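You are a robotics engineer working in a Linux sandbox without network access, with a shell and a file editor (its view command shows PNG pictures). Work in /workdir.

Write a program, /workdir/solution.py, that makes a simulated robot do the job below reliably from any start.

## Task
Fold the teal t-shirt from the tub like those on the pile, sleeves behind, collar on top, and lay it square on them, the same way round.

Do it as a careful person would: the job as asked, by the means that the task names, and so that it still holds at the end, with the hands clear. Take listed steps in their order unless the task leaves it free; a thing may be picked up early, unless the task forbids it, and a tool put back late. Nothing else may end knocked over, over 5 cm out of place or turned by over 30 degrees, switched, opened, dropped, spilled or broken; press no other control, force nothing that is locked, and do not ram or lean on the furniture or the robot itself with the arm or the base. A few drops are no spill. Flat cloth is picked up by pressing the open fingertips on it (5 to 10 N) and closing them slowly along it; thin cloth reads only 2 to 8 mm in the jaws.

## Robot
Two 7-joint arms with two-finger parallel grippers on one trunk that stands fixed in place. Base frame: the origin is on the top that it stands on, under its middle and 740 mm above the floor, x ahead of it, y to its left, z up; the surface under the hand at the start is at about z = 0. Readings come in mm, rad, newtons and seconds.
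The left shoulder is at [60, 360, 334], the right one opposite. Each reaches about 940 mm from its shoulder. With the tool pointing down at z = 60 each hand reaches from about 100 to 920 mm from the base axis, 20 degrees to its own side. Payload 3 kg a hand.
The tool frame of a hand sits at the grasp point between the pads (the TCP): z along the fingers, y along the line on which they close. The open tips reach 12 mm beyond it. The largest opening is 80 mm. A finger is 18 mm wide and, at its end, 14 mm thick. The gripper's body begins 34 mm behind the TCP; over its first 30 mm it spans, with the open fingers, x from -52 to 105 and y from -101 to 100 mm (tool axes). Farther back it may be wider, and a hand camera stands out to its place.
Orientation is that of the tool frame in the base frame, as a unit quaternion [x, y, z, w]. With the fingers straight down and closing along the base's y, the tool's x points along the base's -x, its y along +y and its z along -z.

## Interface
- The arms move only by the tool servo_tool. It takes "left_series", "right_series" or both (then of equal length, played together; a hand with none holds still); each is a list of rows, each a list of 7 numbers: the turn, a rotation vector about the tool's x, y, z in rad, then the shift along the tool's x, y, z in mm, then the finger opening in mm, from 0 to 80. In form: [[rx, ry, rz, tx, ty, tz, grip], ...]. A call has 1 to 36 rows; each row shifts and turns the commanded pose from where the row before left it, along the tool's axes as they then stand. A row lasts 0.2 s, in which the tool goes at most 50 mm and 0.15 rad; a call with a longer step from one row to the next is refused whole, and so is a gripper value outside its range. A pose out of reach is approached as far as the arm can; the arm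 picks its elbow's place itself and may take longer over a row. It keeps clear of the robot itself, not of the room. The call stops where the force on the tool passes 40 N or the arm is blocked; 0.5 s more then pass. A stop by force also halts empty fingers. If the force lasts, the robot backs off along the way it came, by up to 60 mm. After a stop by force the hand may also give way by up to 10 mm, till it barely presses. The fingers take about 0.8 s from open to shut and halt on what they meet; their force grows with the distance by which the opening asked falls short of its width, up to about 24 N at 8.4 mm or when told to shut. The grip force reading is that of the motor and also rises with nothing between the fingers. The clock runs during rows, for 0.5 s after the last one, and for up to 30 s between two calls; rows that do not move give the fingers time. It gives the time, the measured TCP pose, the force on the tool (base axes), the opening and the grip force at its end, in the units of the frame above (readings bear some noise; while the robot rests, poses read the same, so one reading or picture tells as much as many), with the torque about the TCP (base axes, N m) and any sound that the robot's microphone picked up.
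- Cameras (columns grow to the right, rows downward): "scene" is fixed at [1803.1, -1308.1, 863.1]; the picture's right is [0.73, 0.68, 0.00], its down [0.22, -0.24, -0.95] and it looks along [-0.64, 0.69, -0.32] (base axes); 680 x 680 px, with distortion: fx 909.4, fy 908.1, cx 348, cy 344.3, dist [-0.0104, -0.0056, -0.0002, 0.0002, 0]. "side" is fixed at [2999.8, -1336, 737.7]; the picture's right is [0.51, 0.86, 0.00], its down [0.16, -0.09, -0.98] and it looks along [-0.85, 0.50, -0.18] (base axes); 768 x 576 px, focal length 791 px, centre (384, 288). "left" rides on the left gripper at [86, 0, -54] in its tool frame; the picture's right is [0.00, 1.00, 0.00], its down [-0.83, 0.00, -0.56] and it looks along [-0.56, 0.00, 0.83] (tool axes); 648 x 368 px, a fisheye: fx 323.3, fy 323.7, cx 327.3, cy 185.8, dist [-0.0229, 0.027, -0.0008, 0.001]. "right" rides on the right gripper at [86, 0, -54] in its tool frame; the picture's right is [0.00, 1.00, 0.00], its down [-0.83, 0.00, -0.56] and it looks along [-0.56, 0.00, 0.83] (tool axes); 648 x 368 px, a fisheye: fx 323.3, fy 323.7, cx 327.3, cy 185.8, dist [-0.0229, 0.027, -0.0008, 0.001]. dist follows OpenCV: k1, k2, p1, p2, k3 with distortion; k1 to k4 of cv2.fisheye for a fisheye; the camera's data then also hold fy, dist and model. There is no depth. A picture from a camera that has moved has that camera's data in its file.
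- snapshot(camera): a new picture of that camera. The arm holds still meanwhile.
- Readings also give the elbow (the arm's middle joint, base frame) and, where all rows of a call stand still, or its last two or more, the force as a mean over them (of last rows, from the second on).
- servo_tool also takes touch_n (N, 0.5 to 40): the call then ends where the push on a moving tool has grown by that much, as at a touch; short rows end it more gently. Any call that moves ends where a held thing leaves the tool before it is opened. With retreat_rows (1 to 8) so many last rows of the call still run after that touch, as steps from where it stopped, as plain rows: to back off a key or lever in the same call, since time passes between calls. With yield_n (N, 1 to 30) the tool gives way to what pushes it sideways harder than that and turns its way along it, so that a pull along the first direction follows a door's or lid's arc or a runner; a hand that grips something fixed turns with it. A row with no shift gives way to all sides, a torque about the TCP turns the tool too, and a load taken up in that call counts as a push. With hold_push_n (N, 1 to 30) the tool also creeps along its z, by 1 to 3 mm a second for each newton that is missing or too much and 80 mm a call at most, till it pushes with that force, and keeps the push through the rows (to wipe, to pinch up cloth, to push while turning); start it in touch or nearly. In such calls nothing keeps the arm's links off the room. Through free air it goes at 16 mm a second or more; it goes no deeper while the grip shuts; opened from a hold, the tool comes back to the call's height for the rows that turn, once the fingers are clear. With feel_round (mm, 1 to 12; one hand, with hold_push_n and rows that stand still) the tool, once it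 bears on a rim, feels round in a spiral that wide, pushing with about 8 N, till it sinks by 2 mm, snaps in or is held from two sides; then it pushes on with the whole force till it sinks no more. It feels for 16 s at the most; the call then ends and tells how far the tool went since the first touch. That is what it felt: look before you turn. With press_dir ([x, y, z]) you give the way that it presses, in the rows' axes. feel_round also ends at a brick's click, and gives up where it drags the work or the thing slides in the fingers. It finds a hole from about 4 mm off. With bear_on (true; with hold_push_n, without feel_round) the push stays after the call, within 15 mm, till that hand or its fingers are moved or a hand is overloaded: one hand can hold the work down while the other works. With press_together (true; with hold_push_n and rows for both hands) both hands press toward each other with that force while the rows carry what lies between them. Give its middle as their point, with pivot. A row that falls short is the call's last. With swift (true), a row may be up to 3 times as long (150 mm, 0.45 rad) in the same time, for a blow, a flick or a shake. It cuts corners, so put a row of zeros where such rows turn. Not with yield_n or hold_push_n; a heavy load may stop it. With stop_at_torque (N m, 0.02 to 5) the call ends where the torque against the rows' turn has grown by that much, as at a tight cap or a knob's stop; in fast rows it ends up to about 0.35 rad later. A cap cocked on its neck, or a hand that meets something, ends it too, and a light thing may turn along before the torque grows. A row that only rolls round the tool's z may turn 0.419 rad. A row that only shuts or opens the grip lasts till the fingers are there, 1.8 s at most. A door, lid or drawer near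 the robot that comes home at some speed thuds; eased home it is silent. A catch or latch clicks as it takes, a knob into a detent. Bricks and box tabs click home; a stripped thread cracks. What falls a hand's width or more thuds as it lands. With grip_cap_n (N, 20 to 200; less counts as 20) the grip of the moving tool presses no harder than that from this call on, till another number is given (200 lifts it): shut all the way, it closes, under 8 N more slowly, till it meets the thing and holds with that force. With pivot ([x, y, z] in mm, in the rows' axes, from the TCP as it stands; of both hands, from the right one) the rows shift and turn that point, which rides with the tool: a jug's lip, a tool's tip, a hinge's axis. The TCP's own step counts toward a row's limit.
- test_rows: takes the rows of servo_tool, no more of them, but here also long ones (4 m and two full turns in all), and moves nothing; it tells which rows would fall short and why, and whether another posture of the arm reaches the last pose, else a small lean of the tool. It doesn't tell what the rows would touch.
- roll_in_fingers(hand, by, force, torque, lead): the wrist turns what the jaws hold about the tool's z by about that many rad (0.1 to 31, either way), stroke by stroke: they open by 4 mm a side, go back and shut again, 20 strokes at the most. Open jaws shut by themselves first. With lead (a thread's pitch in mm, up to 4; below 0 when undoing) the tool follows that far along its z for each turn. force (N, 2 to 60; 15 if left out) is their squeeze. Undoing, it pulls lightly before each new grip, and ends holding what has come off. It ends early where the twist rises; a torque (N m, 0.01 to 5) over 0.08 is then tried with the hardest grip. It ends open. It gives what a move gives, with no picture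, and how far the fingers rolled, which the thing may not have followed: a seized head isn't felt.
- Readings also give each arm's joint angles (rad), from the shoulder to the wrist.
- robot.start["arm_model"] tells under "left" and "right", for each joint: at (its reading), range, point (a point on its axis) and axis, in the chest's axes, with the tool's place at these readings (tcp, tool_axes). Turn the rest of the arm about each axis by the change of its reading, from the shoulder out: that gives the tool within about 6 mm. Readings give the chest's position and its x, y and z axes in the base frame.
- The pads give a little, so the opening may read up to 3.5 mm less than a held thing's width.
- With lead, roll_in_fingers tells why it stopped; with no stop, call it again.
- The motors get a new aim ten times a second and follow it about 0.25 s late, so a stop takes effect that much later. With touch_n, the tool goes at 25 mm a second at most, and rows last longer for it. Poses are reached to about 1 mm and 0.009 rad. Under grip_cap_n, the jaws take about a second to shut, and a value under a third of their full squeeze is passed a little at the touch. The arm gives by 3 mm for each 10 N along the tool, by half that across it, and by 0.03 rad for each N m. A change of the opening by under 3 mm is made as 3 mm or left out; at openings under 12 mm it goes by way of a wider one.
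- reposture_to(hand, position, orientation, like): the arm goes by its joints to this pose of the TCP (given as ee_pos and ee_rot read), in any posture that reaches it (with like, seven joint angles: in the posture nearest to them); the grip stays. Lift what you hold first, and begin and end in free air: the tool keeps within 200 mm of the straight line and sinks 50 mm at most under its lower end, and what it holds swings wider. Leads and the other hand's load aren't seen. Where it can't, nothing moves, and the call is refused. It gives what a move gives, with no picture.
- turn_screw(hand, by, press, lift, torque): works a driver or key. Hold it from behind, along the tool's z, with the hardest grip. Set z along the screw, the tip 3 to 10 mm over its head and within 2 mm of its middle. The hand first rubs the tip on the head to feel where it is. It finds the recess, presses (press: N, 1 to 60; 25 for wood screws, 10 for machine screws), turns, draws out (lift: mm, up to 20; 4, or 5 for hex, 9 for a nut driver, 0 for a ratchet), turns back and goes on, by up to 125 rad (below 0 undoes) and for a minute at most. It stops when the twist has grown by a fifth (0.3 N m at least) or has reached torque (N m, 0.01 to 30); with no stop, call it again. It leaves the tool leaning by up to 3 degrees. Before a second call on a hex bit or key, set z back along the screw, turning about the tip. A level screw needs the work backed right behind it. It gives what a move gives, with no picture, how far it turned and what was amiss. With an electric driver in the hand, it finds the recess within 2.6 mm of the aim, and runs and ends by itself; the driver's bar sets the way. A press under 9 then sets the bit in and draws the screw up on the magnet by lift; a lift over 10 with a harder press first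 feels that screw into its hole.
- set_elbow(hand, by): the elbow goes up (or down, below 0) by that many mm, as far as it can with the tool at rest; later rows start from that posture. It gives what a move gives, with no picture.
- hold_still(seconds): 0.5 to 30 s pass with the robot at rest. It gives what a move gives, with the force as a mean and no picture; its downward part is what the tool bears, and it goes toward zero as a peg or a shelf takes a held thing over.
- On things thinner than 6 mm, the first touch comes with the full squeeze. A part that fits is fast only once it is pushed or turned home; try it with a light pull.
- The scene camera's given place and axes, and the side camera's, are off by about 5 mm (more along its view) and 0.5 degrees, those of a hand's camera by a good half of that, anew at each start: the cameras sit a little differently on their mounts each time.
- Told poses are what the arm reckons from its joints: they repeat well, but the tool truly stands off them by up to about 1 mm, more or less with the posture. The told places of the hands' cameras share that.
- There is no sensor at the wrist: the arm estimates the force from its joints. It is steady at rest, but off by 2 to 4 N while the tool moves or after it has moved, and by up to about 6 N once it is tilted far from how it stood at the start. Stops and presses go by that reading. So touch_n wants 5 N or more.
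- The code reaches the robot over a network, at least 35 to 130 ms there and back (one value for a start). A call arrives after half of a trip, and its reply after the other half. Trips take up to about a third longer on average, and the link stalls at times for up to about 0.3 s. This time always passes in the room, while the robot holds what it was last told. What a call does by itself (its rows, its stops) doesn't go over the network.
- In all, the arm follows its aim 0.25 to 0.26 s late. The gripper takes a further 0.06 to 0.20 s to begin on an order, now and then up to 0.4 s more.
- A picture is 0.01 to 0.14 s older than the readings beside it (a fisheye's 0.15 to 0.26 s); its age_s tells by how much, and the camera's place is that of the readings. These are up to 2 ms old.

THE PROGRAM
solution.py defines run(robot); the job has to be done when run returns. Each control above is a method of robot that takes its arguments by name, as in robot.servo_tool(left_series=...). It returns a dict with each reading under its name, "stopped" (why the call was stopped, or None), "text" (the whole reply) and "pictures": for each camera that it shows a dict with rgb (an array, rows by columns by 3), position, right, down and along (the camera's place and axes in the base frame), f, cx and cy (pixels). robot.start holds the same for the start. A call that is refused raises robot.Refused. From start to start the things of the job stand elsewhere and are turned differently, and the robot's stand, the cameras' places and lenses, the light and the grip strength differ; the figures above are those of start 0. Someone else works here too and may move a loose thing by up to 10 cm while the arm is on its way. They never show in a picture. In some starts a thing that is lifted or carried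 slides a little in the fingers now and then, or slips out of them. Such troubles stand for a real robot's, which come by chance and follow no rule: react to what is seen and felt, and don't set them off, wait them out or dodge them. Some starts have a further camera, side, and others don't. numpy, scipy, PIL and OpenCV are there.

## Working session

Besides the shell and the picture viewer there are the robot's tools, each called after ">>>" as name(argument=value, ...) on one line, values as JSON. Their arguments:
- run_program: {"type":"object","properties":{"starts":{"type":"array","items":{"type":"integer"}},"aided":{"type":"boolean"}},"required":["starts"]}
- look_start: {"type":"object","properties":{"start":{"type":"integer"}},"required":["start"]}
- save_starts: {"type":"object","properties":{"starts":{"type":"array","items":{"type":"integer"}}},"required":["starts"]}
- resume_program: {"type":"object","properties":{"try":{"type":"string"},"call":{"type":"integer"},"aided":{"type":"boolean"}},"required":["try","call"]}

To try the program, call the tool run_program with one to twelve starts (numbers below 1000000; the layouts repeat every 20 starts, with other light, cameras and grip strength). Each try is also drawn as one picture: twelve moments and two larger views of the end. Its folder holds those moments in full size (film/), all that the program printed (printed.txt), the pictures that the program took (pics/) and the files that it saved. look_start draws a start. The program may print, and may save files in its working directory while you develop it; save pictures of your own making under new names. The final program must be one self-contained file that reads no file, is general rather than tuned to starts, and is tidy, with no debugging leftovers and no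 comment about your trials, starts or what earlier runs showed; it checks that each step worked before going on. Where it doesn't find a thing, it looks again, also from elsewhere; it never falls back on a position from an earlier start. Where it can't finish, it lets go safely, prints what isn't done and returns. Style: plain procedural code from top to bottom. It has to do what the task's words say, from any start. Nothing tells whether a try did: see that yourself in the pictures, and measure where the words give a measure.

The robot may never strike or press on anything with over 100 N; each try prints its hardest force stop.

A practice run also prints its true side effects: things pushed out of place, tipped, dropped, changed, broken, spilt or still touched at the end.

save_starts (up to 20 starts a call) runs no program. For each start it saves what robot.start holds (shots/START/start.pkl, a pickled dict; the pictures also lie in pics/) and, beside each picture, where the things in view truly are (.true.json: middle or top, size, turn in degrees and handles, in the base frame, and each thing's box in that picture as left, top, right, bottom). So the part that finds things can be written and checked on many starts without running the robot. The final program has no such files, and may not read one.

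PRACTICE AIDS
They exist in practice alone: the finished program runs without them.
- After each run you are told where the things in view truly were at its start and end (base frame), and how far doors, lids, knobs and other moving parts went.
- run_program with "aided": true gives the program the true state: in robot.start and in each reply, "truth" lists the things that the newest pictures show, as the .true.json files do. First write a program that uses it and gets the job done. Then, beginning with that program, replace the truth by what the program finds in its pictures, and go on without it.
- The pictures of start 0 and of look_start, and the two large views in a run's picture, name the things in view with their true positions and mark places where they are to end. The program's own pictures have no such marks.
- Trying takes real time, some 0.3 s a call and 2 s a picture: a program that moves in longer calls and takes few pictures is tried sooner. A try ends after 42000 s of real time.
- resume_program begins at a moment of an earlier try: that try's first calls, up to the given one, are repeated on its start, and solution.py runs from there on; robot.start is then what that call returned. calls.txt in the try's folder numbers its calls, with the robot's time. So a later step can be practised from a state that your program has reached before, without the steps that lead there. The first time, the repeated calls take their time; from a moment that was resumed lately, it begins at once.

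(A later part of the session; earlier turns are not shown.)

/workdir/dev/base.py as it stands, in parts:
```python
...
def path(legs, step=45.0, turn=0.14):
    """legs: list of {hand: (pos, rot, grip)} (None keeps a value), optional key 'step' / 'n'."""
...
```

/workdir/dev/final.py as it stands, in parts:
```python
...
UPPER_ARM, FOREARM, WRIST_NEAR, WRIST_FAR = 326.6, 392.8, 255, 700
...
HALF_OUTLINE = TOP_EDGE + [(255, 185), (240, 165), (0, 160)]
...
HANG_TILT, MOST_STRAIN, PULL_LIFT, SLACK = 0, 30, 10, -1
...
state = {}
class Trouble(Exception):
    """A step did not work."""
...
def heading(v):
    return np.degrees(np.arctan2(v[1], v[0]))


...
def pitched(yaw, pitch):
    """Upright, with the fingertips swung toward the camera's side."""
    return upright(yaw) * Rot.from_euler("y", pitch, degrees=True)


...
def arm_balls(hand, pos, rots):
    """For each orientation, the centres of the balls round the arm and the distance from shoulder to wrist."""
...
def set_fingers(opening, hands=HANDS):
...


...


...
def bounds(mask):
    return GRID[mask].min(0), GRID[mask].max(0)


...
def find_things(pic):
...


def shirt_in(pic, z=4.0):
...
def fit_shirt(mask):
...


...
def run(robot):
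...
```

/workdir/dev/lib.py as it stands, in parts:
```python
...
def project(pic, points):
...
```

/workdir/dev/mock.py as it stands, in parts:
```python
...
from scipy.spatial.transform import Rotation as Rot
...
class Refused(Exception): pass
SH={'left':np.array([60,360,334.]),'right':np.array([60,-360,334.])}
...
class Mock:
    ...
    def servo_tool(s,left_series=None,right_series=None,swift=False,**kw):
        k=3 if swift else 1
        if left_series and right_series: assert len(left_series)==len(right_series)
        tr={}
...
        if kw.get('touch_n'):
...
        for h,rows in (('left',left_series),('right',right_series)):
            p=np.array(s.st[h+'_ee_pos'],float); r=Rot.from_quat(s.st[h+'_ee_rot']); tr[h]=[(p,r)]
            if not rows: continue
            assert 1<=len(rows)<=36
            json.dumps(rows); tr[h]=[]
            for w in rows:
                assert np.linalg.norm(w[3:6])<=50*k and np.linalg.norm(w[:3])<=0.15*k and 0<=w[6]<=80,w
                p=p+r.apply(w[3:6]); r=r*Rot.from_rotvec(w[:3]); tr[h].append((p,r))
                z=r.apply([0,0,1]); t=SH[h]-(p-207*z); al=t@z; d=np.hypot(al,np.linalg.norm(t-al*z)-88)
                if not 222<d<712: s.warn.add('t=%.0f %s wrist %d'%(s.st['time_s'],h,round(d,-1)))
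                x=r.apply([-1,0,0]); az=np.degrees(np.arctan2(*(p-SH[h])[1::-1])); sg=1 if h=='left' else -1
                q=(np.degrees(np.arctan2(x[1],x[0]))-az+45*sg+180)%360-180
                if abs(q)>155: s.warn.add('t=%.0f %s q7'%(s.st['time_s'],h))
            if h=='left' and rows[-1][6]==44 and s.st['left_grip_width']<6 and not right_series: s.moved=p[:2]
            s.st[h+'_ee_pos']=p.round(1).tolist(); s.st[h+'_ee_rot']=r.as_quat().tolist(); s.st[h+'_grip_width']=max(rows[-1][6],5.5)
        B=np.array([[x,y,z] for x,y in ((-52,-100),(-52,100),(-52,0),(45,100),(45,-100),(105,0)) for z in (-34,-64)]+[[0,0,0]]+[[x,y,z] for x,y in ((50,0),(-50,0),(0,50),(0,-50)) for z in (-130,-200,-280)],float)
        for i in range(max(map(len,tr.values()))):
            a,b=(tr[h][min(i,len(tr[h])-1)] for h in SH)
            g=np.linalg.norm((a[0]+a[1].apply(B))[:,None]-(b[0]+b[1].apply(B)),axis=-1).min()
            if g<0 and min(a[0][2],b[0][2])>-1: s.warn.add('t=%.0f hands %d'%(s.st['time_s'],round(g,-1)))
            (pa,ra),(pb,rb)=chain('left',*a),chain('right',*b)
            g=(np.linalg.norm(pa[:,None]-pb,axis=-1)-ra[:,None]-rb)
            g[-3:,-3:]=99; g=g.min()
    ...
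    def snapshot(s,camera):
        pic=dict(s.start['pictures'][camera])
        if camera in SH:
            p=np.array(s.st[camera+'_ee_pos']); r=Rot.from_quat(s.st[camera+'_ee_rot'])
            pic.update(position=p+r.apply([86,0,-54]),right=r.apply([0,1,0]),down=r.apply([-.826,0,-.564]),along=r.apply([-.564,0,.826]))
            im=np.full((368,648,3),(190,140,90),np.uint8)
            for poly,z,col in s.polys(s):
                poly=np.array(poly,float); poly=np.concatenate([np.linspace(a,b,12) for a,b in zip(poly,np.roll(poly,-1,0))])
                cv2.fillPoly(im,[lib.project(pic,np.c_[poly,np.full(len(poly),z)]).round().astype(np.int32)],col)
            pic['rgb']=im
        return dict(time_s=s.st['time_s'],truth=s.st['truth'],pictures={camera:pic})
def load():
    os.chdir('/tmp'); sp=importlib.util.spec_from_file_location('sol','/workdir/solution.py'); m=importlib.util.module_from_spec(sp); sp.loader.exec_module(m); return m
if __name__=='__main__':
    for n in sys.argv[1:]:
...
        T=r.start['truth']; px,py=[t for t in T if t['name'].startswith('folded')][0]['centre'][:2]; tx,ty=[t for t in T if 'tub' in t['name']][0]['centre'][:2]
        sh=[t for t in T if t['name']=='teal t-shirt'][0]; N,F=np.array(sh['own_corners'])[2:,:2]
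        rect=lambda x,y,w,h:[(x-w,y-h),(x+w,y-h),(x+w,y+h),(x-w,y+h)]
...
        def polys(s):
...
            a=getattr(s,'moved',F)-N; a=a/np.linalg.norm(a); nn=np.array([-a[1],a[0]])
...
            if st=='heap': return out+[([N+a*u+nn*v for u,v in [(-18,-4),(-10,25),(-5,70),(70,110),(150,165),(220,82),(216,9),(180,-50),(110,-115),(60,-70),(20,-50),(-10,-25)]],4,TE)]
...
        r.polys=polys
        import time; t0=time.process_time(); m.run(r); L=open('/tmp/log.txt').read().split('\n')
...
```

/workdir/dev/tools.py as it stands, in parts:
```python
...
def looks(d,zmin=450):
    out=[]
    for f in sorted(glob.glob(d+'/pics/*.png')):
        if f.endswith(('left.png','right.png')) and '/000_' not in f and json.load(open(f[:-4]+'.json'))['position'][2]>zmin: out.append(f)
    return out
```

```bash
    """Tracks that the robot says it can follow, with the arms leaning further apart if need be; else None."""
    for margin in (25, 55, 85, 120):
        tracks = tracks_of(legs, margin)
        samples = {h: track[::-((len(track) + 35) // 36)][::-1] for h, track in tracks.items()}
        reply = state["robot"].test_rows(**{h + "_series": rows_of(h, track) for h, track in samples.items()})
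        if not any("fall short" in key for key in reply):
            return tracks
    return None


def go(*legs, **options):
    tracks = plan(legs)
    if tracks is None:
        raise Trouble("a move was out of the arms' reach")
    send(tracks, **options)


def carry(*legs, **options):
    go(*legs, **options)
    if not all(map(holding, HANDS)):
        raise Trouble("the shirt slipped out of the fingers")


def set_fingers(opening, hands=HANDS):
    send({h: [(*state[h], opening)] for h in hands})


def parked(hand):
    return {hand: ([380, 480 * SIDE[hand], 420], -90 * SIDE[hand], 80)}


def raised(by, hands=HANDS):
    return {h: (at(h) + by * UP,) for h in hands}


def pair(centre, z, half, line=90, step=47):
    """A leg that sets the hands side by side, cameras outward; line is the heading from the right to the left."""
    return {h: ([*(centre + SIDE[h] * half * direction(line)), z], line - 90 - 90 * SIDE[h])
            for h in HANDS} | {"step": step}


def pair_of(left, right):
    """The centre, half span and line of two hands' places."""
    left, right = left[:2], right[:2]
    return (left + right) / 2, np.linalg.norm(left - right) / 2, (heading(left - right) + 90) % 360 - 90


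def follow(end, way, path, half, line, step=35):
    """Legs for both hands along (distance short of the end, height) points."""
    return [pair(end - way * short, z, half, line, step) for short, z in path]


def untangle():
    """Legs that lift the hands off the table and bring them side by side."""
    legs = [{h: ([*at(h)[:2], max(at(h)[2], 130)],) for h in HANDS}] if min(at(h)[2] for h in HANDS) < 125 else []
    centre, _, line = pair_of(at("left"), at("right"))
    if abs(line - 90) > 45:
        legs += [pair(centre, 260, 230, 45 + line / 2), pair(np.array([430, centre[1] / 2]), 330, 280)]
    return legs


# ---------------------------------------------------------------- seeing

def picture_from(eye, hand="right", park=True):
    """A picture that looks down from eye; park first takes the other hand out of the view."""
    rot = pitched(180, 24)
    leg = {hand: (np.asarray(eye, float) - rot.apply(CAMERA_AT), rot, 80)}
    go(*(untangle() + [leg | parked(OTHER[hand])] if park else [leg]), {"rows": 2})
    return state["robot"].snapshot(camera=hand)["pictures"][hand]


def top_view(pic, z):
    """A hand camera's picture as a map of the level z, and where that map isn't hidden by the fingers."""
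    rays = np.dstack([GRID, np.full(GRID.shape[:2], z)]) - pic["position"]
    x, y, depth = (rays @ np.asarray(pic[axis], float) for axis in ("right", "down", "along"))
    radius = np.hypot(x, y) + 1e-9
    angle = np.arctan2(radius, depth)
    scale = angle * np.polyval([*pic["dist"][3::-1], 1], angle ** 2) / radius
    pixels = np.dstack([pic["cx"] + pic["f"] * x * scale, pic["cy"] + pic["fy"] * y * scale]).astype(np.float32)
    clear = np.full(pic["rgb"].shape[:2], 255, np.uint8)
    clear[255:, :235] = clear[255:, 420:] = 0
    view = cv2.remap(pic["rgb"], pixels, None, cv2.INTER_LINEAR).astype(np.float32)
    return view, cv2.remap(clear, pixels, None, cv2.INTER_NEAREST) > 0


def teal(view):
    red, green, blue = np.moveaxis(cv2.GaussianBlur(view, (0, 0), 0.8), -1, 0)
    return ((green - red) / (red + green + blue + 15) > 0.05) & (blue < 1.3 * green)


def area(mask):
    return mask.sum() * CELL ** 2


def middle_of(mask):
    return GRID[mask].mean(0)


def bounds(mask):
    return GRID[mask].min(0), GRID[mask].max(0)


def patches(mask, least):
    """The mask's filled patches of more than that area, largest first."""
    labels, _ = ndimage.label(ndimage.binary_opening(ndimage.binary_fill_holes(
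        ndimage.binary_closing(mask, iterations=2))))
    areas = np.bincount(labels.ravel())[1:] * CELL ** 2
    return [labels == i + 1 for i in np.argsort(-areas) if areas[i] > least]


def hull_of(mask):
    corners = cv2.convexHull(np.argwhere(mask)[:, ::-1].astype(np.int32))
    return cv2.fillConvexPoly(np.zeros(mask.shape, np.uint8), corners, 1) > 0


def squareness(mask):
    """The share of its enclosing rectangle that a patch's hull fills."""
    size = cv2.minAreaRect(GRID[mask].astype(np.float32))[1]
    return area(hull_of(mask)) / ((size[0] + CELL) * (size[1] + CELL))


def extreme(mask, way):
    points = GRID[mask]
    reach = points @ unit(way)
    return points[reach > reach.max() - 2].mean(0)


def outer(points, u, side):
    """How far the cloth reaches to one side of its frame's axis, at the distance u along it."""
    return (points[abs(points[:, 0] - u) < 8, 1] * side).max(initial=0)


def find_things(pic):
    """The patches of the mat, the tub and the pile, or None if one of them or the loose shirt isn't seen."""
    view, valid = top_view(pic, 0.0)
    x, y = np.moveaxis(GRID, -1, 0)
    smooth = cv2.GaussianBlur(view, (0, 0), 1.5) + 4
    table = np.median(smooth[valid & (x < 300) & (abs(y) < 450)], axis=0)
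    red, _, blue = np.moveaxis(smooth / table, -1, 0)
    mats = patches(valid & (red < 0.72 * blue) & (red < 0.9), 100000)
    shirts = sorted(patches(teal(view) & valid, 15000), key=squareness)
    if not mats or len(shirts) != 2 or squareness(shirts[1]) < 0.88:
        return None
    mat = mats[0] & (mats[0].sum(1, keepdims=True) * CELL > 200) & (mats[0].sum(0) * CELL > 200)
    if not mat.any():
        return None
    pile, (low, high) = hull_of(shirts[1]), bounds(mat)
    white = valid & (x > low[0] - 30) & (x < high[0]) & ~pile & (blue > 1.3) & (red > 0.9)
    tubs = patches(ndimage.binary_opening(white, iterations=2), 25000)
    if not tubs:
        return None
    return mat, min(tubs, key=lambda tub: np.linalg.norm(middle_of(tub) - middle_of(mat))), pile


def pile_middle():
    low, high, _ = state["boxes"]["pile"]
    return (low + high) / 2


def shirt_in(pic, z=4.0):
    """The loose shirt's patch. Also keeps track of the pile, and of how much of the shirt's print shows."""
    view, valid = top_view(pic, z)
    cloth = teal(view) & valid
    for patch in map(hull_of, patches(cloth, 15000)):
        like_pile = abs(area(patch) / state["pile area"] - 1) < 0.15 and squareness(patch) > 0.88
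        if like_pile and np.linalg.norm(middle_of(patch) - pile_middle()) < 130:
            state["boxes"]["pile"] = (*bounds(patch), state["top"])
    low, high, _ = state["boxes"]["pile"]
    on_pile = ((GRID > low - 22) & (GRID < high + 8)).all(-1)
    shirts = patches(cloth & ~on_pile & (GRID[..., 0] < state["edge"] + 40), 12000)
    if not shirts:
        return None
    state["print"] = area(shirts[0] & ~cloth)
    return shirts[0]


def look(height=700, z=4.0):
    """The loose shirt's patch, seen from above the mat or else from beside that place."""
    x, y = state["centre"]
    for eye in ([x, min(y, 100), height], [x - 60, y - 120, 700], [x - 60, y + 60, 660]):
        shirt = shirt_in(picture_from(eye), z)
        if shirt is not None:
            return shirt
    raise Trouble("the shirt isn't in view")


def look_at_pile(z):
    """The patch of the pile with whatever lies on it, and the patch of red print on top, seen from above."""
    for shift in ([20, 0], [-30, 60]):
        view, valid = top_view(picture_from([*(pile_middle() + shift), 520]), z)
        near = [p for p in patches(teal(view) & valid, 15000) if np.linalg.norm(middle_of(p) - pile_middle()) < 130]
        if near:
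            mark = ndimage.binary_erosion(hull_of(near[0]), iterations=8) & (view[..., 0] > 1.6 * view[..., 1])
            if area(mark) > 300:
                return near[0], mark
    raise Trouble("the pile's top isn't in view")


def fit_shirt(mask):
    """The frame and the length of the flat outline that covers the patch best, and how well it does (up to 1)."""
    small = np.pad(mask[::2, ::2].astype(np.float32) * 2 - 1, 85, constant_values=-1)
    best = (-np.inf,)
    for angle in range(0, 360, 3):
        axis = direction(angle)
        corners = np.array([world(u - 210, v, (np.zeros(2), axis)) for u, v in OUTLINE]) / (2 * CELL) + 85
        stamp = np.zeros((171, 171), np.float32)
        cv2.fillPoly(stamp, [np.round(corners[:, ::-1] * 8).astype(np.int32)], 1, shift=3)
        _, score, _, (j, i) = cv2.minMaxLoc(cv2.matchTemplate(small, stamp, cv2.TM_CCORR))
        best = max(best, (score / stamp.sum(), tuple(GRID[2 * i, 2 * j] - 210 * axis), tuple(axis)))
    frame = (np.array(best[1]), np.array(best[2]))
    points = local(GRID[mask], frame)

    lanes = np.arange(-120, 121, 4)
    top = np.array([points[abs(points[:, 1] - v) < 2.5, 0].max(initial=0) for v in lanes])
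    us, vs = np.array(TOP_EDGE).T
    shift = min(range(-30, 31, 2),
                key=lambda d: np.polyfit(lanes, top - np.interp(abs(lanes - d), vs, us), 1, full=True)[1].sum())
    neck = world(top[abs(lanes - shift) < 60].max(), shift, frame)

    band = points[points[:, 0] < points[:, 0].min() + 90]
    hem = world(np.percentile(points[abs(points[:, 1]) < 100, 0], 0.5) - 2, band[:, 1].mean(), frame)
    return (hem, unit(neck - hem)), np.linalg.norm(neck - hem), best[0]


# ---------------------------------------------------------------- taking hold

def clearance(points):
    """How far the points are from the table's far edge, the robot, the tub and the pile."""
    gaps = [state["edge"] + 40 - points[..., 0]]
    gaps += [np.linalg.norm(points - post, axis=-1) - radius for post, radius in POSTS]
    gaps += [np.maximum(low - points, points - high).max(-1) for low, high, _ in state["boxes"].values()]
    return np.min(gaps, 0)


def spot(mask, wish, closing):
    """The place nearest to the wished one at which the hand has room and both open fingers rest on the cloth."""
    depth = cv2.distanceTransform(mask.astype(np.uint8), cv2.DIST_L2, 5) * CELL
    points = GRID[mask]
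    cells = [(points + way * closing * (OPENING / 2 + 1) - GRID[0, 0]) / CELL for way in (1, -1)]
    under = np.min([ndimage.map_coordinates(depth, cell.T, order=1) for cell in cells], 0)
    cost = np.linalg.norm(points - wish, axis=1) + 4 * np.maximum(6 - under, 0)
    if not state["on pile"]:
        cost += 10 * np.maximum(30 - clearance(points), 0)
    return points[cost.argmin()]


def pinch(spots, *approach, opening=OPENING, push=7):
    """Presses the open fingers on the cloth at {hand: (place, yaw)} and shuts them; tells whether all hold it."""
    floor = state["top"] + 6 if state["on pile"] else 0
    above, near, on = ({h: ([*xy, floor + z], yaw, opening) for h, (xy, yaw) in spots.items()} for z in (120, 46, 18))
    go(*approach, above, near | {"level": True}, on | {"level": True, "rows": 2})
    grips = [opening] * (8 if state["on pile"] else 4) + [0]
    send({h: [(*state[h], grip) for grip in grips] for h in spots}, hold_push_n=push, grip_cap_n=20)
    if all(map(holding, spots)):
        return True
    set_fingers(opening, spots)
    go(raised(115, spots))
    return False


def pinch_pair(left, right, **options):
    centre, half, line = pair_of(left, right)
    approach = pair(centre, 260, 230, 45 + line / 2) if abs(line - 90) > 45 else pair(centre, 280, max(half, 140), line)
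    return pinch({"left": (left, line - 180), "right": (right, line)}, approach, **options)


def tip_grasp(hand, tip, outward, inset):
    """The strain, place and yaw of the easiest pinch that sweeps a tip's cloth outward against the other finger."""
    choices = [(np.inf, tuple(tip), -90 * SIDE[hand])]
    for swing in (-36, -24, -12, 0, 12):
        xy = tip - inset * direction(outward + swing)
        for yaw in outward + swing + np.arange(-450, 451, 180):
            wrist_turn = yaw - heading(xy - SHOULDER[hand][:2]) + 45 * SIDE[hand]
            if abs(wrist_turn) < 145 and abs(yaw + 70 * SIDE[hand]) < 170:
                cost = lean({hand: ([*xy, 15], yaw), OTHER[hand]: state[OTHER[hand]]}, level=True)[1]
                choices.append((cost + 0.2 * abs(swing) + 0.03 * abs(yaw + 90 * SIDE[hand]), tuple(xy), yaw))
    return min(choices)


def take_by_cuffs(mask):
    """Takes the tips at the ends of the heap's longest extent: the far one with the right hand, then the near one.

    Where the right hand can't get at the far tip, the left first draws it to that side."""
    axis = max(range(5, 71, 2), key=lambda angle: np.ptp(GRID[mask] @ direction(angle)))
    outward, inset = axis - 38, 5
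    near, far = extreme(mask, -direction(axis - 5)), extreme(mask, direction(outward))
    aside = near + min(np.linalg.norm(far - near), 240) * direction(-15)
    aside[0] = min(aside[0], state["edge"] - 10)
    for _ in range(5):
        hand, (cost, *grasp) = "right", tip_grasp("right", far, outward, inset)
        if cost > 28:
            go({"right": ([430, -250, 400], 90)})
            hand, (cost, *grasp) = "left", tip_grasp("left", far, outward, inset)
        if not pinch({hand: grasp}):
            inset += 5
        elif hand == "right":
            go(raised(45, [hand]), {hand: ([*aside, 80], pitched(90, -35))})
            break
        else:
            far, outward = aside - [0, 15], -30
            go(raised(45, [hand]), {hand: ([*aside, 80],)}, {hand: ([*far, 28],)})
            set_fingers(44, [hand])
        mask = look()
        gap = np.linalg.norm(GRID - far, axis=-1)
        far = extreme(mask & (gap < gap[mask].min() + 50), direction(outward))
    else:
        raise Trouble("the far sleeve couldn't be pinched")
    for inset in (5, 10, 16):
        mask = shirt_in(picture_from([max(near[0] + 20, 410), near[1] + 80, 600], "left", park=False))
        tip = near if mask is None else extreme(mask, -direction(axis - 25))
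        if pinch({"left": tip_grasp("left", tip, axis + 167, inset)[1:]}):
            return
    raise Trouble("the near sleeve couldn't be pinched")


def take_by_end(mask, outward, leftward, depth=130, spread=0.7):
    """Pinches the corners of the end that lies outward, the left hand taking the one that lies leftward.

    They are sought within depth of that end; spread weighs how far out to the sides they lie."""
    for attempt in range(3):
        if attempt:
            mask = look_at_pile(state["top"])[0] if state["on pile"] else look()
        reach = GRID @ outward
        end = mask & (reach > reach[mask].max() - depth)
        left, right = (extreme(end, outward + spread * SIDE[h] * leftward) for h in HANDS)
        line = unit(left - right)
        if np.linalg.norm(left - right) < 130:
            raise Trouble("the shirt's end lies bunched")
        if pinch_pair(spot(mask, left - 10 * line, across(line)), spot(mask, right + 10 * line, across(line))):
            return
    raise Trouble("the shirt's corners couldn't be pinched")


def let_go(way, opening):
    """Opens just enough to free a fold, and draws the fingers out of it."""
    set_fingers(opening)
    go({h: (at(h) + [*(way * 10), 30], state[h][1]) for h in HANDS},
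       {h: (at(h) + [*(way * 10), 110],) for h in HANDS})


def put_down():
    """Lays whatever the hands still hold on the mat, and opens them."""
    hands = [h for h in HANDS if holding(h)]
    idle = [h for h in HANDS if h not in hands]
    try:
        if idle:
            set_fingers(44, idle)
        if len(hands) == 1:
            go(raised(100, idle), parked(idle[0]))
        if hands:
            shift = state["centre"] - np.mean([at(h)[:2] for h in hands], 0)
            go(raised(100, hands), *({h: ([*(at(h)[:2] + shift + [dx, 0]), z],) for h in hands}
                                     for dx, z in ((110, 340), (-30, 95))))
            state["on pile"] = False
    finally:
        set_fingers(44)


# ---------------------------------------------------------------- spreading the shirt out

def choose_lay(poses, footprint, ahead):
    """Where a lay should end, the way it should run (roughly the heading ahead) and the hands' line for it.

    poses lists (hand, distance short of the end, distance to the left, height) that should be easy to reach;
    footprint is the laid cloth's outline in the same terms."""
    x, y = np.moveaxis(GRID, -1, 0)
    ends = GRID[(abs(y - state["centre"][1]) < 130) & (x < state["edge"] + 20) & (GRID % 10 == 0).all(-1)]
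    rim = np.concatenate([np.linspace(a, b, int(np.linalg.norm(b - a) / 50) + 1, endpoint=False)
                          for a, b in zip(footprint, np.roll(footprint, -1, 0))])
    best = (np.inf,)
    for turn in range(-30, 31, 5):
        way, left = direction(ahead + turn), direction(90 + turn)
        room = clearance(ends[:, None] - rim[:, :1] * way + rim[:, 1:] * left).min(1)
        cost = 0.02 * turn ** 2 + 0.04 * np.maximum(35 - room, 0) ** 2
        for hand, short, aside, z in poses:
            xy = ends - short * way + aside * left
            span = np.hypot(np.linalg.norm(xy - SHOULDER[hand][:2], axis=1) - 88, z - 127)
            cost += 0.003 * (np.maximum(290 - span, 0) ** 2 + np.maximum(span - 660, 0) ** 2)
            cost += 0.005 * np.maximum(250 - np.linalg.norm(xy - SHOULDER[OTHER[hand]][:2], axis=1), 0) ** 2
        if ahead == 0:
            cost += 0.0005 * (ends[:, 0] - state["edge"]) ** 2
        best = min(best, (cost.min(), tuple(ends[cost.argmin()]), turn))
    _, end, turn = best
    return np.array(end), direction(ahead + turn), 90 + turn


def stretch(centre, z, least, most, line):
    """Lifts the shirt to that place and draws the hands apart till it is taut; returns a half span just short of that."""
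    carry(raised(60), pair(centre, z, min(least, pair_of(at("left"), at("right"))[1]), line))
    carry(pair(centre, z, most, line, step=6), touch_n=5)
    return pair_of(at("left"), at("right"))[1] - 4


def shake_out():
    """Shakes the held shirt and lays it down toward the robot; returns the way in which its free end lies."""
    poses = [(h, short, aside * SIDE[h], z) for h in HANDS
             for short, aside, z in ((320, 200, 330), (0, 200, 95), (230, 125, 15))]
    footprint = np.array([(-20, 215), (130, 195), (255, 195), (285, -110), (130, -170), (-20, -215)])
    end, way, line = choose_lay(poses, footprint, 180)
    half = stretch(end - 200 * way, 390, 160, 235, line)
    swings = [(200 + swing, 390) for swing in (80, 80, -50, -80, -80, 50, 80, 80, -50, -80, -80)]
    carry(*follow(end, way, swings, half, line, step=140), swift=True)
    carry(*follow(end, way, [(320, 330), (65, 98), (0, 95)], half, line, step=40))
    set_fingers(44)
    return -way


def take_by_hem(mask, outward, leftward):
    """Takes the hem; where the arms would have to cross for that, first lays it down turned by a quarter."""
    if leftward[1] < -0.3:
        take_by_end(mask, outward, -leftward)
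        way = np.array([0, -1.0 if state["centre"][1] > 0 else 1.0])
        end = state["centre"] + [20, 0] + 130 * way
        half = stretch(end - 230 * way, 450, 120, 170, 180)
        carry(*follow(end, way, [(0, 60)], half, 180))
        set_fingers(44)
        mask, outward, leftward = look(), way, direction(0)
    take_by_end(mask, outward, leftward)


def fling():
    """Swings the shirt by its hem so that it lands flat, with its neck toward the robot."""
    poses = [(h, short, 145 * SIDE[h], z) for h in HANDS for short, z in ((300, 410), (30, 404), (0, 45))]
    poses += [(h, short, 75 * SIDE[h] * side, 15) for h in HANDS for short, side in ((-10, 1), (340, -1))]
    end, way, line = choose_lay(poses, OUTLINE - [33, 0], 0)
    half = stretch(end - 150 * way, 450, 120, 170, line)

    # The lean changes evenly along the swing, so that each point of it takes exactly one row.
    far, near = (lean(leg)[0] for leg in follow(end, way, [(0, 45), (300, 410)], half, line))
    leans = {h: between(h, far[h], near[h], 300) for h in HANDS}
    legs = follow(end, way, FLING, half, line, step=149)
    carry(*(leg | {h: (leg[h][0], leans[h][short]) for h in HANDS} for leg, (short, _) in zip(legs, FLING)), swift=True)
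    set_fingers(44)


def spread_out(mask, frame, known):
    """One go at laying the shirt flat and face up; known tells that the frame shows where its hem is."""
    if known:
        take_by_hem(mask, -frame[1], across(frame[1]) * (-1 if state["print"] > PRINT_AREA else 1))
    else:
        if area(mask) < HEAP_AREA:
            take_by_cuffs(mask)
        else:
            take_by_end(mask, direction(180), direction(90), depth=200, spread=1.5)
        outward = shake_out()
        take_by_hem(look(), outward, across(outward))
    fling()


# ---------------------------------------------------------------- folding

def fold_under(mask, frame, length, side):
    """Lifts one side's fold line till the sleeve hangs free, and lays it back with the side and sleeve beneath."""
    points = local(GRID[mask], frame)
    hem = points[abs(points[:, 1] - side * HEM_LANE) < 24, 0].min(initial=np.inf)
    if abs(hem) > 40:
        raise Trouble("the hem doesn't lie straight")
    far, near = world(hem + 18, side * HEM_LANE, frame), world(length - 44, side * SHOULDER_LANE[side], frame)
    out = -side * across(frame[1])
    if not pinch_pair(*((far, near) if out[1] > 0 else (near, far))):
        return False
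    centre, half, line = pair_of(at("left"), at("right"))
    high = SLEEVE_REACH - SHOULDER_LANE[side] + 28
    carry(*follow(centre, out, [(10, 35), (high - 22, high), (high - 16, high + 3)], half + 2, line), {"rows": 2},
          *follow(centre, out, [(high - 22, high - 26), (15, 36), (0, 30)], half + 2, line, step=25))
    let_go(out, 26)
    return True


def fold_sides(mask, frame, length):
    """Folds both sides under; returns the strip's frame and length."""
    stations = np.arange(30, 370, 10)
    for side in (1, -1):
        if not fold_under(mask, frame, length, side) and not fold_under(look(), frame, length, side):
            raise Trouble("a side's fold line couldn't be pinched")
        mask = look(700 if side > 0 else 560, 8.0)
        points = local(GRID[mask], frame)
        edge = np.array([outer(points, u, side) for u in stations])
        if edge.min() < 55 or edge.max() > 115:
            raise Trouble("a side didn't fold straight")
    slope, offset = np.polyfit(stations, [(outer(points, u, 1) - outer(points, u, -1)) / 2 for u in stations], 1)
    origin = world(0, offset, frame)
    frame = (origin, unit(world(100, offset + 100 * slope, frame) - origin))
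    return frame, local(GRID[mask], frame)[:, 0].max()


def measure_pile():
    """The pile's frame, from its middle toward its collar, and its length and width."""
    patch, mark = look_at_pile(state["top"] - 8)
    centre, _, angle = cv2.minAreaRect(GRID[patch].astype(np.float32))
    sides = [direction(angle + turn) for turn in (0, 90, 180, 270)]
    frame = (np.array(centre), max(sides, key=lambda way: way @ (centre - middle_of(mark))))
    state["boxes"]["pile"] = (*bounds(patch), state["top"])
    return frame, np.ptp(local(GRID[patch], frame), axis=0) + 1


def take_strip(frame, u):
    """Pinches all layers of the strip at the distance u from its hem."""
    spots = {h: world(u, SIDE[h] * STRIP_LANE, frame) for h in HANDS}
    if not any(pinch_pair(*spots.values(), opening=44, push=push) for push in (8, 10)):
        raise Trouble("the folded strip couldn't be pinched")
    for hand in HANDS:
        for further in (6, 12):
            if not holding(hand) or width(hand) < FOUR_LAYERS:
                set_fingers(44, [hand])
                place = world(u, SIDE[hand] * (STRIP_LANE + further), frame)
                pinch({hand: (place, yaw_of(hand, state[hand][1]))}, opening=44, push=10)
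        if not holding(hand) or width(hand) < FOUR_LAYERS:
            raise Trouble("the fingers missed the strip's lower layers")


def lay_on_pile(strip, length, pile, size):
    """Lays the strip doubled on the pile; returns by how much the arms' reach left it short of its place."""
    hang, top, way = size[0] - 6, state["top"], -pile[1]
    take_strip(strip, length - hang - 10)
    centre, half, line = pair_of(at("left"), at("right"))
    half, pile_line = half - SLACK, heading(way) + 90
    for short in range(0, 180, 10):
        end = world(15 + short - size[0] / 2, local(centre, strip)[1], pile)
        over, *down = follow(end, way, [(hang + 13, top + hang + 24), (15, top + 36), (0, top + 30)], half, pile_line, 42)
        if HANG_TILT:
            over["right"] = (over["right"][0], pitched(pile_line, -HANG_TILT))
        tracks = lean(down[-1])[1] < MOST_STRAIN and plan([pair(centre, top + hang + 24, half, line), over, {}, *down])
        if tracks:
            break
    else:
        raise Trouble("the pile is out of the left arm's reach")
    send(tracks)
    state["on pile"] = True
    let_go(way, 32)
    go(pair(pile[0] + [-40, 100], 300, 140))
    return short


def draw_forward(pile, size, short, by):
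    """Draws the folded shirt, whose fold lies short of the pile's far edge, toward that edge."""
    way = -pile[1]
    for push in (8, 10):
        if pinch({"right": (world(27 + short - size[0] / 2, 0, pile), heading(way) + 90)}, parked("left"), push=push):
            break
    else:
        raise Trouble("the folded shirt couldn't be drawn into place")
    start, rot = at("right") + PULL_LIFT * UP, state["right"][1]
    go({"right": (start, rot)}, {"right": (start + [*(way * by), 0], rot), "step": 18})
    set_fingers(32, ["right"])
    go(raised(110, ["right"]))


def overhang(pile, size):
    """How far the folded shirt juts out over the pile at its collar, its fold and either side."""
    patch, mark = look_at_pile(state["top"] + 10)
    points = local(GRID[patch], pile)
    jut = np.array([points[:, 0].max(), -points[:, 0].min(), points[:, 1].max(), -points[:, 1].min()])
    if np.ptp(local(GRID[mark], pile)[:, 0]) > 70:
        raise Trouble("the folded shirt doesn't cover the pile")
    return jut - np.repeat(size, 2) / 2


def fold_and_stack(mask, frame, length):
    strip, length = fold_sides(mask, frame, length)
    pile, size = measure_pile()
    if pile[1][0] > -0.7:
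        raise Trouble("the pile's collar doesn't face the robot")
    short = lay_on_pile(strip, length, pile, size)
    if short > 10:
        draw_forward(pile, size, short, short + 3)
    jut = overhang(pile, size)
    if jut[0] > 14 and jut[1] < 5:
        draw_forward(pile, size, jut[0] - 3, jut[0] - 3)
        jut = overhang(pile, size)
    if jut.max() > 26:
        raise Trouble(f"the folded shirt juts out over the pile by {jut.max():.0f} mm")


# ---------------------------------------------------------------- the job

def survey():
    """Finds the mat, the tub and the pile, and feels how high the pile is."""
    for eye in ([480, 90, 700], [430, 180, 700], [530, -120, 700]):
        things = find_things(picture_from(eye))
        if things:
            break
    else:
        raise Trouble("the shirt, the tub, the mat and the pile weren't all found")
    mat, tub, pile = things
    (low, high), mat_corner = bounds(tub), bounds(mat)[1]

    # The tub's near wall may lie in shade and be missing from its patch.
    low[1] = np.clip(mat_corner[1] + 18, low[1] - 40, low[1] - 10)
    state["boxes"]["tub"] = (low, high, TUB_HEIGHT)
    state["edge"] = mat_corner[0]
    state["centre"] = np.array([state["edge"] - 190, (low[1] + bounds(pile)[1][1]) / 2])

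    go({"right": ([*middle_of(pile), 200], 90, 0)}, {"right": ([*middle_of(pile), 120],)})
    go({"right": ([*middle_of(pile), TIP + 5],), "step": 3}, touch_n=7)
    if not state["reply"]["stopped"]:
        raise Trouble("the pile wasn't felt where it was seen")
    state["top"] = at("right")[2] - TIP
    state["boxes"]["pile"] = (*bounds(pile), state["top"])
    state["pile area"] = area(pile)


def take_off_pile():
    take_by_end(look_at_pile(state["top"])[0], direction(180), direction(90), depth=90, spread=1.5)
    state["on pile"] = False
    shake_out()


def work():
    """Spreads, folds and stacks the shirt, starting over where a step fails; returns what is left undone, if anything."""
    undone, known = "the shirt isn't folded", False
    for _ in range(MOST_ROUNDS):
        if state["reply"]["time_s"] > (LAST_RESTART if state["on pile"] else LAST_ROUND):
            break
        try:
            if state["on pile"]:
                take_off_pile()
            mask = look()
            frame, length, fit = fit_shirt(mask)
            if fit > 0.82 and length > 398 and frame[1][0] < -0.85 and state["print"] > PRINT_AREA:
                fold_and_stack(mask, frame, length)
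                return None
            undone, known = "the shirt didn't come to lie flat, so it isn't folded", fit > 0.55 and not known
            spread_out(mask, frame, known)
        except Trouble as trouble:
            undone = f"the shirt isn't folded neatly on the pile: {trouble}"
            print("A step failed:", trouble)
            put_down()
    return undone


def run(robot):
    state.update({"robot": robot, "boxes": {}, "grip": dict.fromkeys(HANDS, 80), "on pile": False})
    note(robot.start)
    try:
        survey()
        undone = work()
    except (Trouble, robot.Refused) as trouble:
        undone = f"the shirt isn't folded neatly on the pile: {trouble}"
    try:
        set_fingers(60)
        go(*untangle(), parked("left") | parked("right"))
    except (Trouble, robot.Refused) as trouble:
        print("The hands couldn't be withdrawn:", trouble)
    print(f"Not done: {undone}" if undone else "The shirt is folded and lies on the pile.")
EOF
cat > dev/dbg2.py <<'EOF'


# ================================================================ development wrapper
import time, os, traceback
T0 = time.time()
LOG = open("log.txt", "w")


def _f(x):
    if isinstance(x, np.ndarray):
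        return "mask%d" % area(x) if x.dtype == bool else str(np.round(x, 2 if abs(x).max() <= 1 else 0).tolist()).replace(".0", "") if x.size < 9 else "arr"
    if isinstance(x, (tuple, list)):
        return "(" + ",".join(map(_f, x)) + ")"
    if isinstance(x, dict):
        return "{" + ",".join("%s:%s" % (k, _f(v)) for k, v in x.items()) + "}"
    if isinstance(x, (float, np.floating)):
        return "%.3g" % x
    return "rot" if isinstance(x, Rot) else str(x)


def say(*a):
    print("   ", *map(_f, a), file=LOG, flush=True)


def _log(*a):
    r = state["reply"]
    st = " | ".join("%s %d,%d,%d F%d,%d,%d w%.1f f%.0f lean%d" % (h[0], *r[h + "_ee_pos"], *r[h + "_contact_force"], r[h + "_grip_width"], r[h + "_finger_force"], np.degrees(np.arccos(min(1, -state[h][1].apply(UP)[2])))) for h in HANDS)
    print("#t=%.1f r=%d" % (r["time_s"], time.time() - T0), *a, "|", st, file=LOG, flush=True)


class Spy:
    def __init__(s, robot):
        s.robot, s.start, s.Refused = robot, robot.start, robot.Refused

    def servo_tool(s, **k):
        r = note(s.robot.servo_tool(**k))
        _log("move", len(k.get("left_series") or k["right_series"]), {a: b for a, b in k.items() if "series" not in a}, *[f"{a}: {r[a]}" for a in r if "out of reach" in a], (r["stopped"] or "")[11:80])
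        return r

    def test_rows(s, **k):
        r = s.robot.test_rows(**k)
        if any("fall short" in a for a in r):
            say("test", r["text"][:300].replace("\n", " / "))
        return r

    def snapshot(s, **k):
        r = s.robot.snapshot(**k)
        say("snap", k["camera"])
        for t in r.get("truth", []):
            if t["name"] == "teal t-shirt":
                say("truth", {a: t[a] for a in t if a not in ("name", "box", "corners")})
        return r


def trace(name, args=False):
    inner = globals()[name]

    def outer_(*a, **k):
        say(">" + name, *(a[:args] if args else ()))
        try:
            out = inner(*a, **k)
        except Trouble as t:
            say("!" + name, str(t)[:120])
            raise
        if out is not None:
            say("<" + name, out)
        return out
    globals()[name] = outer_


def variant(key=""):
    for i in range(100):
        try:
            os.mkdir("/workdir/dev/lock/%s_%d" % (key, i))
            return i
        except FileExistsError:
            pass


for _n in "take_by_cuffs shake_out take_by_end take_by_hem fling fit_shirt fold_sides measure_pile take_strip lay_on_pile overhang put_down take_off_pile choose_lay stretch".split():
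    trace(_n)
trace("pinch", 1)
trace("draw_forward", 4)
_run, _survey, _shirt_in, _fold_sides = run, survey, shirt_in, fold_sides


def shirt_in(*a):
    m = _shirt_in(*a)
    say("shirt", m, "print", state.get("print"), "pilebox", state["boxes"]["pile"])
    return m


def fold_sides(*a):
    frame, length = _fold_sides(*a)
    say("widths", np.array([[-outer(local(GRID[state["last"]], frame), u, -1), outer(local(GRID[state["last"]], frame), u, 1)] for u in (40, 130, 220, 300, 360)]).astype(int).tolist())
    return frame, length


_look = look


def look(*a):
    state["last"] = _look(*a)
    return state["last"]


def survey():
    _survey()
    say("survey", "edge", state["edge"], "centre", state["centre"], state["boxes"], "top", state["top"])
    setup()


def run(robot):
    try:
        _run(Spy(robot))
        r = pitched(90, -20)
        go({"right": (np.array([*pile_middle(), 50]) - 330 * r.apply([-0.56, 0, 0.83]) - r.apply(CAMERA_AT), r)})
        state["robot"].snapshot(camera="right")
    except Exception:
        traceback.print_exc(file=LOG)
        LOG.flush()
        print("EXC", traceback.format_exc()[-250:])
EOF
cat > dev/v17.py <<'EOF'


def setup():
    g = globals()
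    x, y = pile_middle()
    kind = "far" if y < -400 else "close" if x < 405 else "std" if x > 510 and y < -300 else "mid"
    v = variant(kind + (str(round(x / 47)) if kind == "far" else ""))
    g["HANG_TILT"] = 20 * (v % 2)
    g["MOST_STRAIN"] = (25, 40)[v % 2]
    g["PULL_LIFT"] = (14, 6)[v % 2]
    g["LAST_RESTART"], g["LAST_ROUND"] = 0, 190
    print("VARIANT", kind, v)
    if kind == "std":
        g["fold_and_stack"] = lambda *a: None
        g["LAST_ROUND"] = 215
        first, done = g["shake_out" if v else "fling"], []
        def once():
            if done:
                return first()
            done.append(1)
            if v:
                stretch(state["centre"], 390, 160, 235, 90)
                set_fingers(44, ["left"])
                raise Trouble("forced slip")
            c = state["centre"]
            half = stretch(c + [120, 0], 450, 120, 170, 90)
            carry(*follow(c - [130, 0], direction(180), [(300, 420), (0, 60)], half, 90))
            set_fingers(44)
        g["shake_out" if v else "fling"] = once
EOF
cat > dev/mk.sh <<'EOF'
#!/bin/bash
# mk.sh vN [mock starts]
cd /workdir; e=$1; shift
cat dev/final.py dev/dbg2.py dev/$e.py > solution.py
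rm -rf dev/lock; mkdir -m 777 dev/lock
[ $# -gt 0 ] && python3 dev/mock.py "$@" 2>&1 | tail -40
rm -rf dev/lock; mkdir -m 777 dev/lock
EOF
python3 -m pyflakes dev/final.py; awk 'length>120{print FILENAME": "FNR": "length}' dev/final.py; wc dev/final.py
```

```text
dev/final.py: 649: 122
dev/final.py: 781: 122
dev/final.py: 871: 122
  906  5664 41362 dev/final.py
python3.13: No module named pyflakes
```

```bash
cd /workdir; wc -l dev/final.py dev/dbg2.py dev/v17.py; cat dev/mk.sh; python3 -m py_compile dev/final.py && echo compiled
cat > /tmp/patch.py <<'EOF'
import re
s=open('/workdir/dev/mock.py').read()
s=s[:s.index("if __name__")]
s=s.replace("s.mod.project(","lib.project(").replace("class Refused","sys.path.insert(0,'/workdir/dev'); import lib\nclass Refused")
s=s.replace("        if kw.get('touch_n'): left_series,right_series=left_series[:7],right_series[:7]\n","        s.st['stopped']=None\n        if kw.get('touch_n'):\n            s.st['stopped']='stopped in row: touch'\n            if left_series: left_series,right_series=left_series[:7],right_series[:7]\n            else: right_series=right_series[:22]\n")
s=s.replace("max(rows[-1][6],3.5)","max(rows[-1][6],5.5)").replace("s.st['left_grip_width']<5 ","s.st['left_grip_width']<6 ")
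s+='''if __name__=='__main__':
    for n in sys.argv[1:]:
        m=load(); r=Mock(int(n)); r.mod=m; Z={'st':'heap'}
        T=r.start['truth']; px,py=[t for t in T if t['name'].startswith('folded')][0]['centre'][:2]; tx,ty=[t for t in T if 'tub' in t['name']][0]['centre'][:2]
        sh=[t for t in T if t['name']=='teal t-shirt'][0]; N,F=np.array(sh['own_corners'])[2:,:2]
        rect=lambda x,y,w,h:[(x-w,y-h),(x+w,y-h),(x+w,y+h),(x-w,y+h)]
        def after(name,f):
            inner=getattr(m,name)
            def g(*a,**k):
                out=inner(*a,**k); f(out); return out
            setattr(m,name,g)
        after('choose_lay',lambda o:Z.update(end=o)); after('shake_out',lambda o:Z.update(st='laid')); after('fling',lambda o:Z.update(st='flat'))
        after('fold_under',lambda o:Z.update(st='half' if Z['st']=='flat' else 'strip')); after('lay_on_pile',lambda o:Z.update(st='done'))
        def polys(s):
            st=Z['st']; TE=(40,110,100)
            out=[(rect(px-6,py+359,177,227),0,(110,108,108)),(rect(tx,ty,150,115),30,(235,225,210)),(rect(px,py,108,90),34,TE),(rect(px+85,py,10,40),42,(200,40,30))]
            a=getattr(s,'moved',F)-N; a=a/np.linalg.norm(a); nn=np.array([-a[1],a[0]])
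            if st=='done': return out
            if st=='heap': return out+[([N+a*u+nn*v for u,v in [(-18,-4),(-10,25),(-5,70),(70,110),(150,165),(220,82),(216,9),(180,-50),(110,-115),(60,-70),(20,-50),(-10,-25)]],4,TE)]
            end,way,_=Z['end']; e=np.array([-way[1],way[0]])
            if st=='laid': return out+[([end-way*u-e*v for u,v in [(-20,215),(130,195),(255,195),(280,-95),(130,-150),(-20,-215)]],4,TE)]
            full=m.HALF_OUTLINE[::-1]; cut=[(0,81),(398,81),(419,46),(406,0)]
            L,R={'flat':(full,full),'half':(cut,full),'strip':(cut,cut)}[st]
            return out+[([end-way*(u-33)+e*v for u,v in L+[(u,-v) for u,v in R[::-1]]],4,TE),([end-way*(u-20)+e*v for u,v in rect(250,0,40,40)],4,(200,40,30))]
        r.polys=polys
        import time; t0=time.process_time(); m.run(r); L=open('/tmp/log.txt').read().split('\\n')
        print(n,'t=%.0f cpu=%.0f'%(r.st['time_s'],time.process_time()-t0),[l.split()[1] for l in L if '<choose' in l or '<lay_on' in l],[l.split()[3] for l in L if 'swift' in l],' '.join(sorted(r.warn)))
'''
open('/workdir/dev/mock.py','w').write(s)
EOF
grep -q "m.place" dev/mock.py && python3 /tmp/patch.py; dev/mk.sh v17 2 3 6 11 16 5 12 14 0 1
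```

```text
  906 dev/final.py
  122 dev/dbg2.py
   29 dev/v17.py
 1057 total
#!/bin/bash
# mk.sh vN [mock starts]
cd /workdir; e=$1; shift
cat dev/final.py dev/dbg2.py dev/$e.py > solution.py
rm -rf dev/lock; mkdir -m 777 dev/lock
[ $# -gt 0 ] && python3 dev/mock.py "$@" 2>&1 | tail -40
rm -rf dev/lock; mkdir -m 777 dev/lock
compiled
VARIANT mid 0
The shirt is folded and lies on the pile.
2 t=148 cpu=7 ['([390,', '([620,', '0'] ['11', '12'] 
VARIANT far 0
The shirt is folded and lies on the pile.
3 t=146 cpu=4 ['([360,', '([620,', '100'] ['11', '12'] 
VARIANT far 0
The shirt is folded and lies on the pile.
6 t=146 cpu=4 ['([420,', '([670,', '60'] ['11', '12'] 
VARIANT far 0
The shirt is folded and lies on the pile.
11 t=134 cpu=4 ['([310,', '([570,', '0'] ['11', '12'] 
VARIANT close 0
The shirt is folded and lies on the pile.
16 t=151 cpu=4 ['([250,', '([530,', '0'] ['11', '12'] t=44 left wrist 220 t=50 ARMS -10 t=50 ARMS -20
VARIANT mid 1
The shirt is folded and lies on the pile.
5 t=149 cpu=4 ['([340,', '([570,', '0'] ['11', '12'] t=132 right wrist 210 t=132 right wrist 220
VARIANT mid 2
The shirt is folded and lies on the pile.
12 t=150 cpu=8 ['([420,', '([680,', '0'] ['11', '12'] t=51 ARMS -10
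VARIANT mid 3
The shirt is folded and lies on the pile.
14 t=132 cpu=7 ['([390,', '([620,', '0'] ['11', '12'] 
VARIANT std 0
The shirt is folded and lies on the pile.
0 t=131 cpu=9 ['([410,', '([410,', '([680,'] ['11', '11', '12'] 
VARIANT std 1
A step failed: forced slip
The shirt is folded and lies on the pile.
1 t=145 cpu=8 ['([410,', '([680,'] ['11', '12'] t=105 ARMS -10 t=105 ARMS -20
```

```bash
cd /workdir; python3 - <<'EOF'
s=open('dev/final.py').read()
s=s.replace('''        if HANG_TILT:
            over["right"] = (over["right"][0], pitched(pile_line, -HANG_TILT))
''','''        tilted = pitched(pile_line, -HANG_TILT)
        if HANG_TILT and arm_balls("right", np.array(over["right"][0]), tilted)[1] > WRIST_NEAR:
            over["right"] = (over["right"][0], tilted)
''')
open('dev/final.py','w').write(s)
s=open('dev/v17.py').read()
i=s.index('        first, done')
s=s[:i]+'''        name = "shake_out" if v else "take_by_hem"
        first, done = g[name], []
        def once(*a):
            if done:
                return first(*a)
            done.append(1)
            if not v:
                return first(a[0], a[1], -a[2]) if 0 else swapped(*a)
            stretch(state["centre"], 390, 160, 235, 90)
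            set_fingers(44, ["left"])
            raise Trouble("forced slip")
        def swapped(mask, outward, leftward):
            first(mask, outward, -leftward)
        g[name] = once
'''
open('dev/v17.py','w').write(s)
EOF
cat > /tmp/t3.py <<'EOF'
import sys,re,time; sys.path.insert(0,'/workdir/dev')
from tools import load,looks,glob,np,os
import final as F
for d in sorted(glob.glob('/workdir/runs/016_*')):
    fs=looks(d,440); F.state.update({'boxes':{},'on pile':False,'top':42})
    mat,tub,pile=F.find_things(load(fs[0])); low,high=F.bounds(tub); c=F.bounds(mat)[1]; low[1]=np.clip(c[1]+18,low[1]-40,low[1]-10)
    F.state.update({'edge':c[0],'pile area':F.area(pile)}); F.state['boxes']['pile']=(*F.bounds(pile),42); py=F.pile_middle()[1]
    out=[d[-3:],'edge',c[0],'tub',low[1],'|']
    for f in fs:
        p=load(f)
        if 'left' in f: continue
        if abs(p['position'][1]-py)<45:
            F.picture_from=lambda *a,**k:p
            try:
                if p['position'][2]>500: P=F.measure_pile(); out.append('P%d,%d,%.0f,%dx%d'%(*P[0][0],F.heading(-P[0][1]),*P[1]))
                else: out.append('J'+str(F.overhang(*P).round()))
            except F.Trouble as t: out.append(str(t))
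            continue
        b=F.pile_middle(); m=F.shirt_in(p); fr,L,s=F.fit_shirt(m); out.append('[A%d s%.2f L%d h%d p%d%s]'%(F.area(m)/1000,s,L,F.heading(fr[1]),F.state['print']/100,'' if abs(b-F.pile_middle()).max()>0 or f==fs[0] else ' same'))
    print(*out)
EOF
python3 /tmp/t3.py; dev/mk.sh v17 0 1 5 16 16
```

```text
102 edge 654.0 tub 422.0 | [A32 s-0.52 L246 h-125 p30] P483,-176,-0,215x177 [A37 s-0.44 L209 h-134 p34] [A95 s0.37 L396 h78 p1 same] [A130 s0.89 L408 h-172 p70] [A103 s0.51 L424 h-179 p68] P484,-176,-0,213x177 [A69 s0.01 L424 h-13 p69] J[ 4. -2.  3. 14.]
103 edge 656.0 tub 132.0 | [A30 s-0.54 L244 h-140 p25] P485,-466,1,217x180 [A98 s0.41 L402 h105 p3]
104 edge 658.0 tub 426.0 | [A32 s-0.52 L243 h-129 p31] P487,-174,1,213x180 [A40 s-0.40 L212 h-132 p32] [A89 s0.29 L372 h88 p0] [A135 s0.97 L420 h-179 p74] [A102 s0.49 L438 h17 p72] P486,-175,-0,213x179 [A72 s0.05 L441 h-21 p74] J[ 2.  5. 16. 14.]
105 edge 604.0 tub 380.0 | [A33 s-0.50 L224 h-132 p26] P435,-222,2,217x180 [A99 s0.42 L412 h-112 p3] [A134 s0.94 L412 h-175 p63] [A104 s0.52 L423 h179 p61] P435,-221,1,218x180 [A71 s0.04 L425 h-151 p65] J[ 2.  4.  2. 31.]
106 edge 700.0 tub 196.0 | [A29 s-0.56 L236 h-126 p23] P528,-420,1,211x176 [A91 s0.32 L376 h95 p1] [A129 s0.90 L414 h-177 p68] [A96 s0.40 L430 h28 p66] P529,-419,2,213x176 [A71 s0.04 L428 h-20 p65] the folded shirt doesn't cover the pile
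107 edge 712.0 tub 272.0 | [A33 s-0.51 L243 h-132 p23] P538,-325,1,220x182 [A88 s0.28 L386 h91 p2] [A132 s0.88 L413 h-172 p58 same] [A99 s0.45 L425 h175 p60 same] P538,-325,1,219x181 [A70 s0.03 L420 h161 p66] J[ 1.  7. 24.  5.]
111 edge 610.0 tub 180.0 | [A30 s-0.54 L238 h-135 p23] P439,-429,-0,215x179
112 edge 708.0 tub 376.0 | [A32 s-0.53 L237 h-130 p25] P539,-219,1,213x178 [A42 s-0.38 L213 h-138 p28] [A95 s0.37 L395 h88 p3 same] [A129 s0.89 L411 h176 p66] [A99 s0.44 L426 h5 p64] P538,-220,-0,213x177 [A72 s0.06 L435 h-166 p67] J[ 6.  2. 15. 16.]
116 edge 560.0 tub 428.0 | [A33 s-0.50 L242 h-138 p30] P388,-175,-0,217x179 [A41 s-0.38 L229 h-136 p28] [A94 s0.36 L386 h71 p3] [A113 s0.67 L383 h-171 p60 same] [A121 s0.75 L383 h158 p60] [A113 s0.65 L366 h179 p57 same]
117 edge 658.0 tub 422.0 | [A33 s-0.51 L242 h-138 p30] P489,-175,1,213x178 [A38 s-0.42 L227 h-139 p32] [A95 s0.38 L393 h87 p2] [A130 s0.90 L418 h179 p67] [A100 s0.44 L432 h174 p63] P489,-175,1,213x178 [A72 s0.06 L435 h159 p69] J[ 3.  1. 15. 13.]
120 edge 708.0 tub 276.0 | [A31 s-0.53 L242 h-138 p25] P538,-325,-0,213x179 [A40 s-0.40 L215 h-138 p30] [A94 s0.34 L414 h95 p1] [A136 s0.96 L420 h-176 p69] [A101 s0.47 L430 h176 p67 same] P539,-322,2,215x178 [A74 s0.07 L440 h28 p69] J[ 7.  4. 11.  7.]
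123 edge 652.0 tub 126.0 | [A31 s-0.54 L244 h-137 p24] P483,-474,1,217x180
VARIANT std 0
The shirt is folded and lies on the pile.
0 t=113 cpu=4 ['([410,', '([680,'] ['11', '12'] 
VARIANT std 1
A step failed: forced slip
The shirt is folded and lies on the pile.
1 t=145 cpu=4 ['([410,', '([680,'] ['11', '12'] t=105 ARMS -10 t=105 ARMS -20
VARIANT mid 0
The shirt is folded and lies on the pile.
5 t=149 cpu=4 ['([340,', '([570,', '0'] ['11', '12'] 
VARIANT close 0
The shirt is folded and lies on the pile.
16 t=151 cpu=4 ['([250,', '([530,', '0'] ['11', '12'] t=44 left wrist 220 t=50 ARMS -10 t=50 ARMS -20
VARIANT close 1
The shirt is folded and lies on the pile.
16 t=151 cpu=4 ['([250,', '([530,', '0'] ['11', '12'] t=44 left wrist 220 t=50 ARMS -10 t=50 ARMS -20
```

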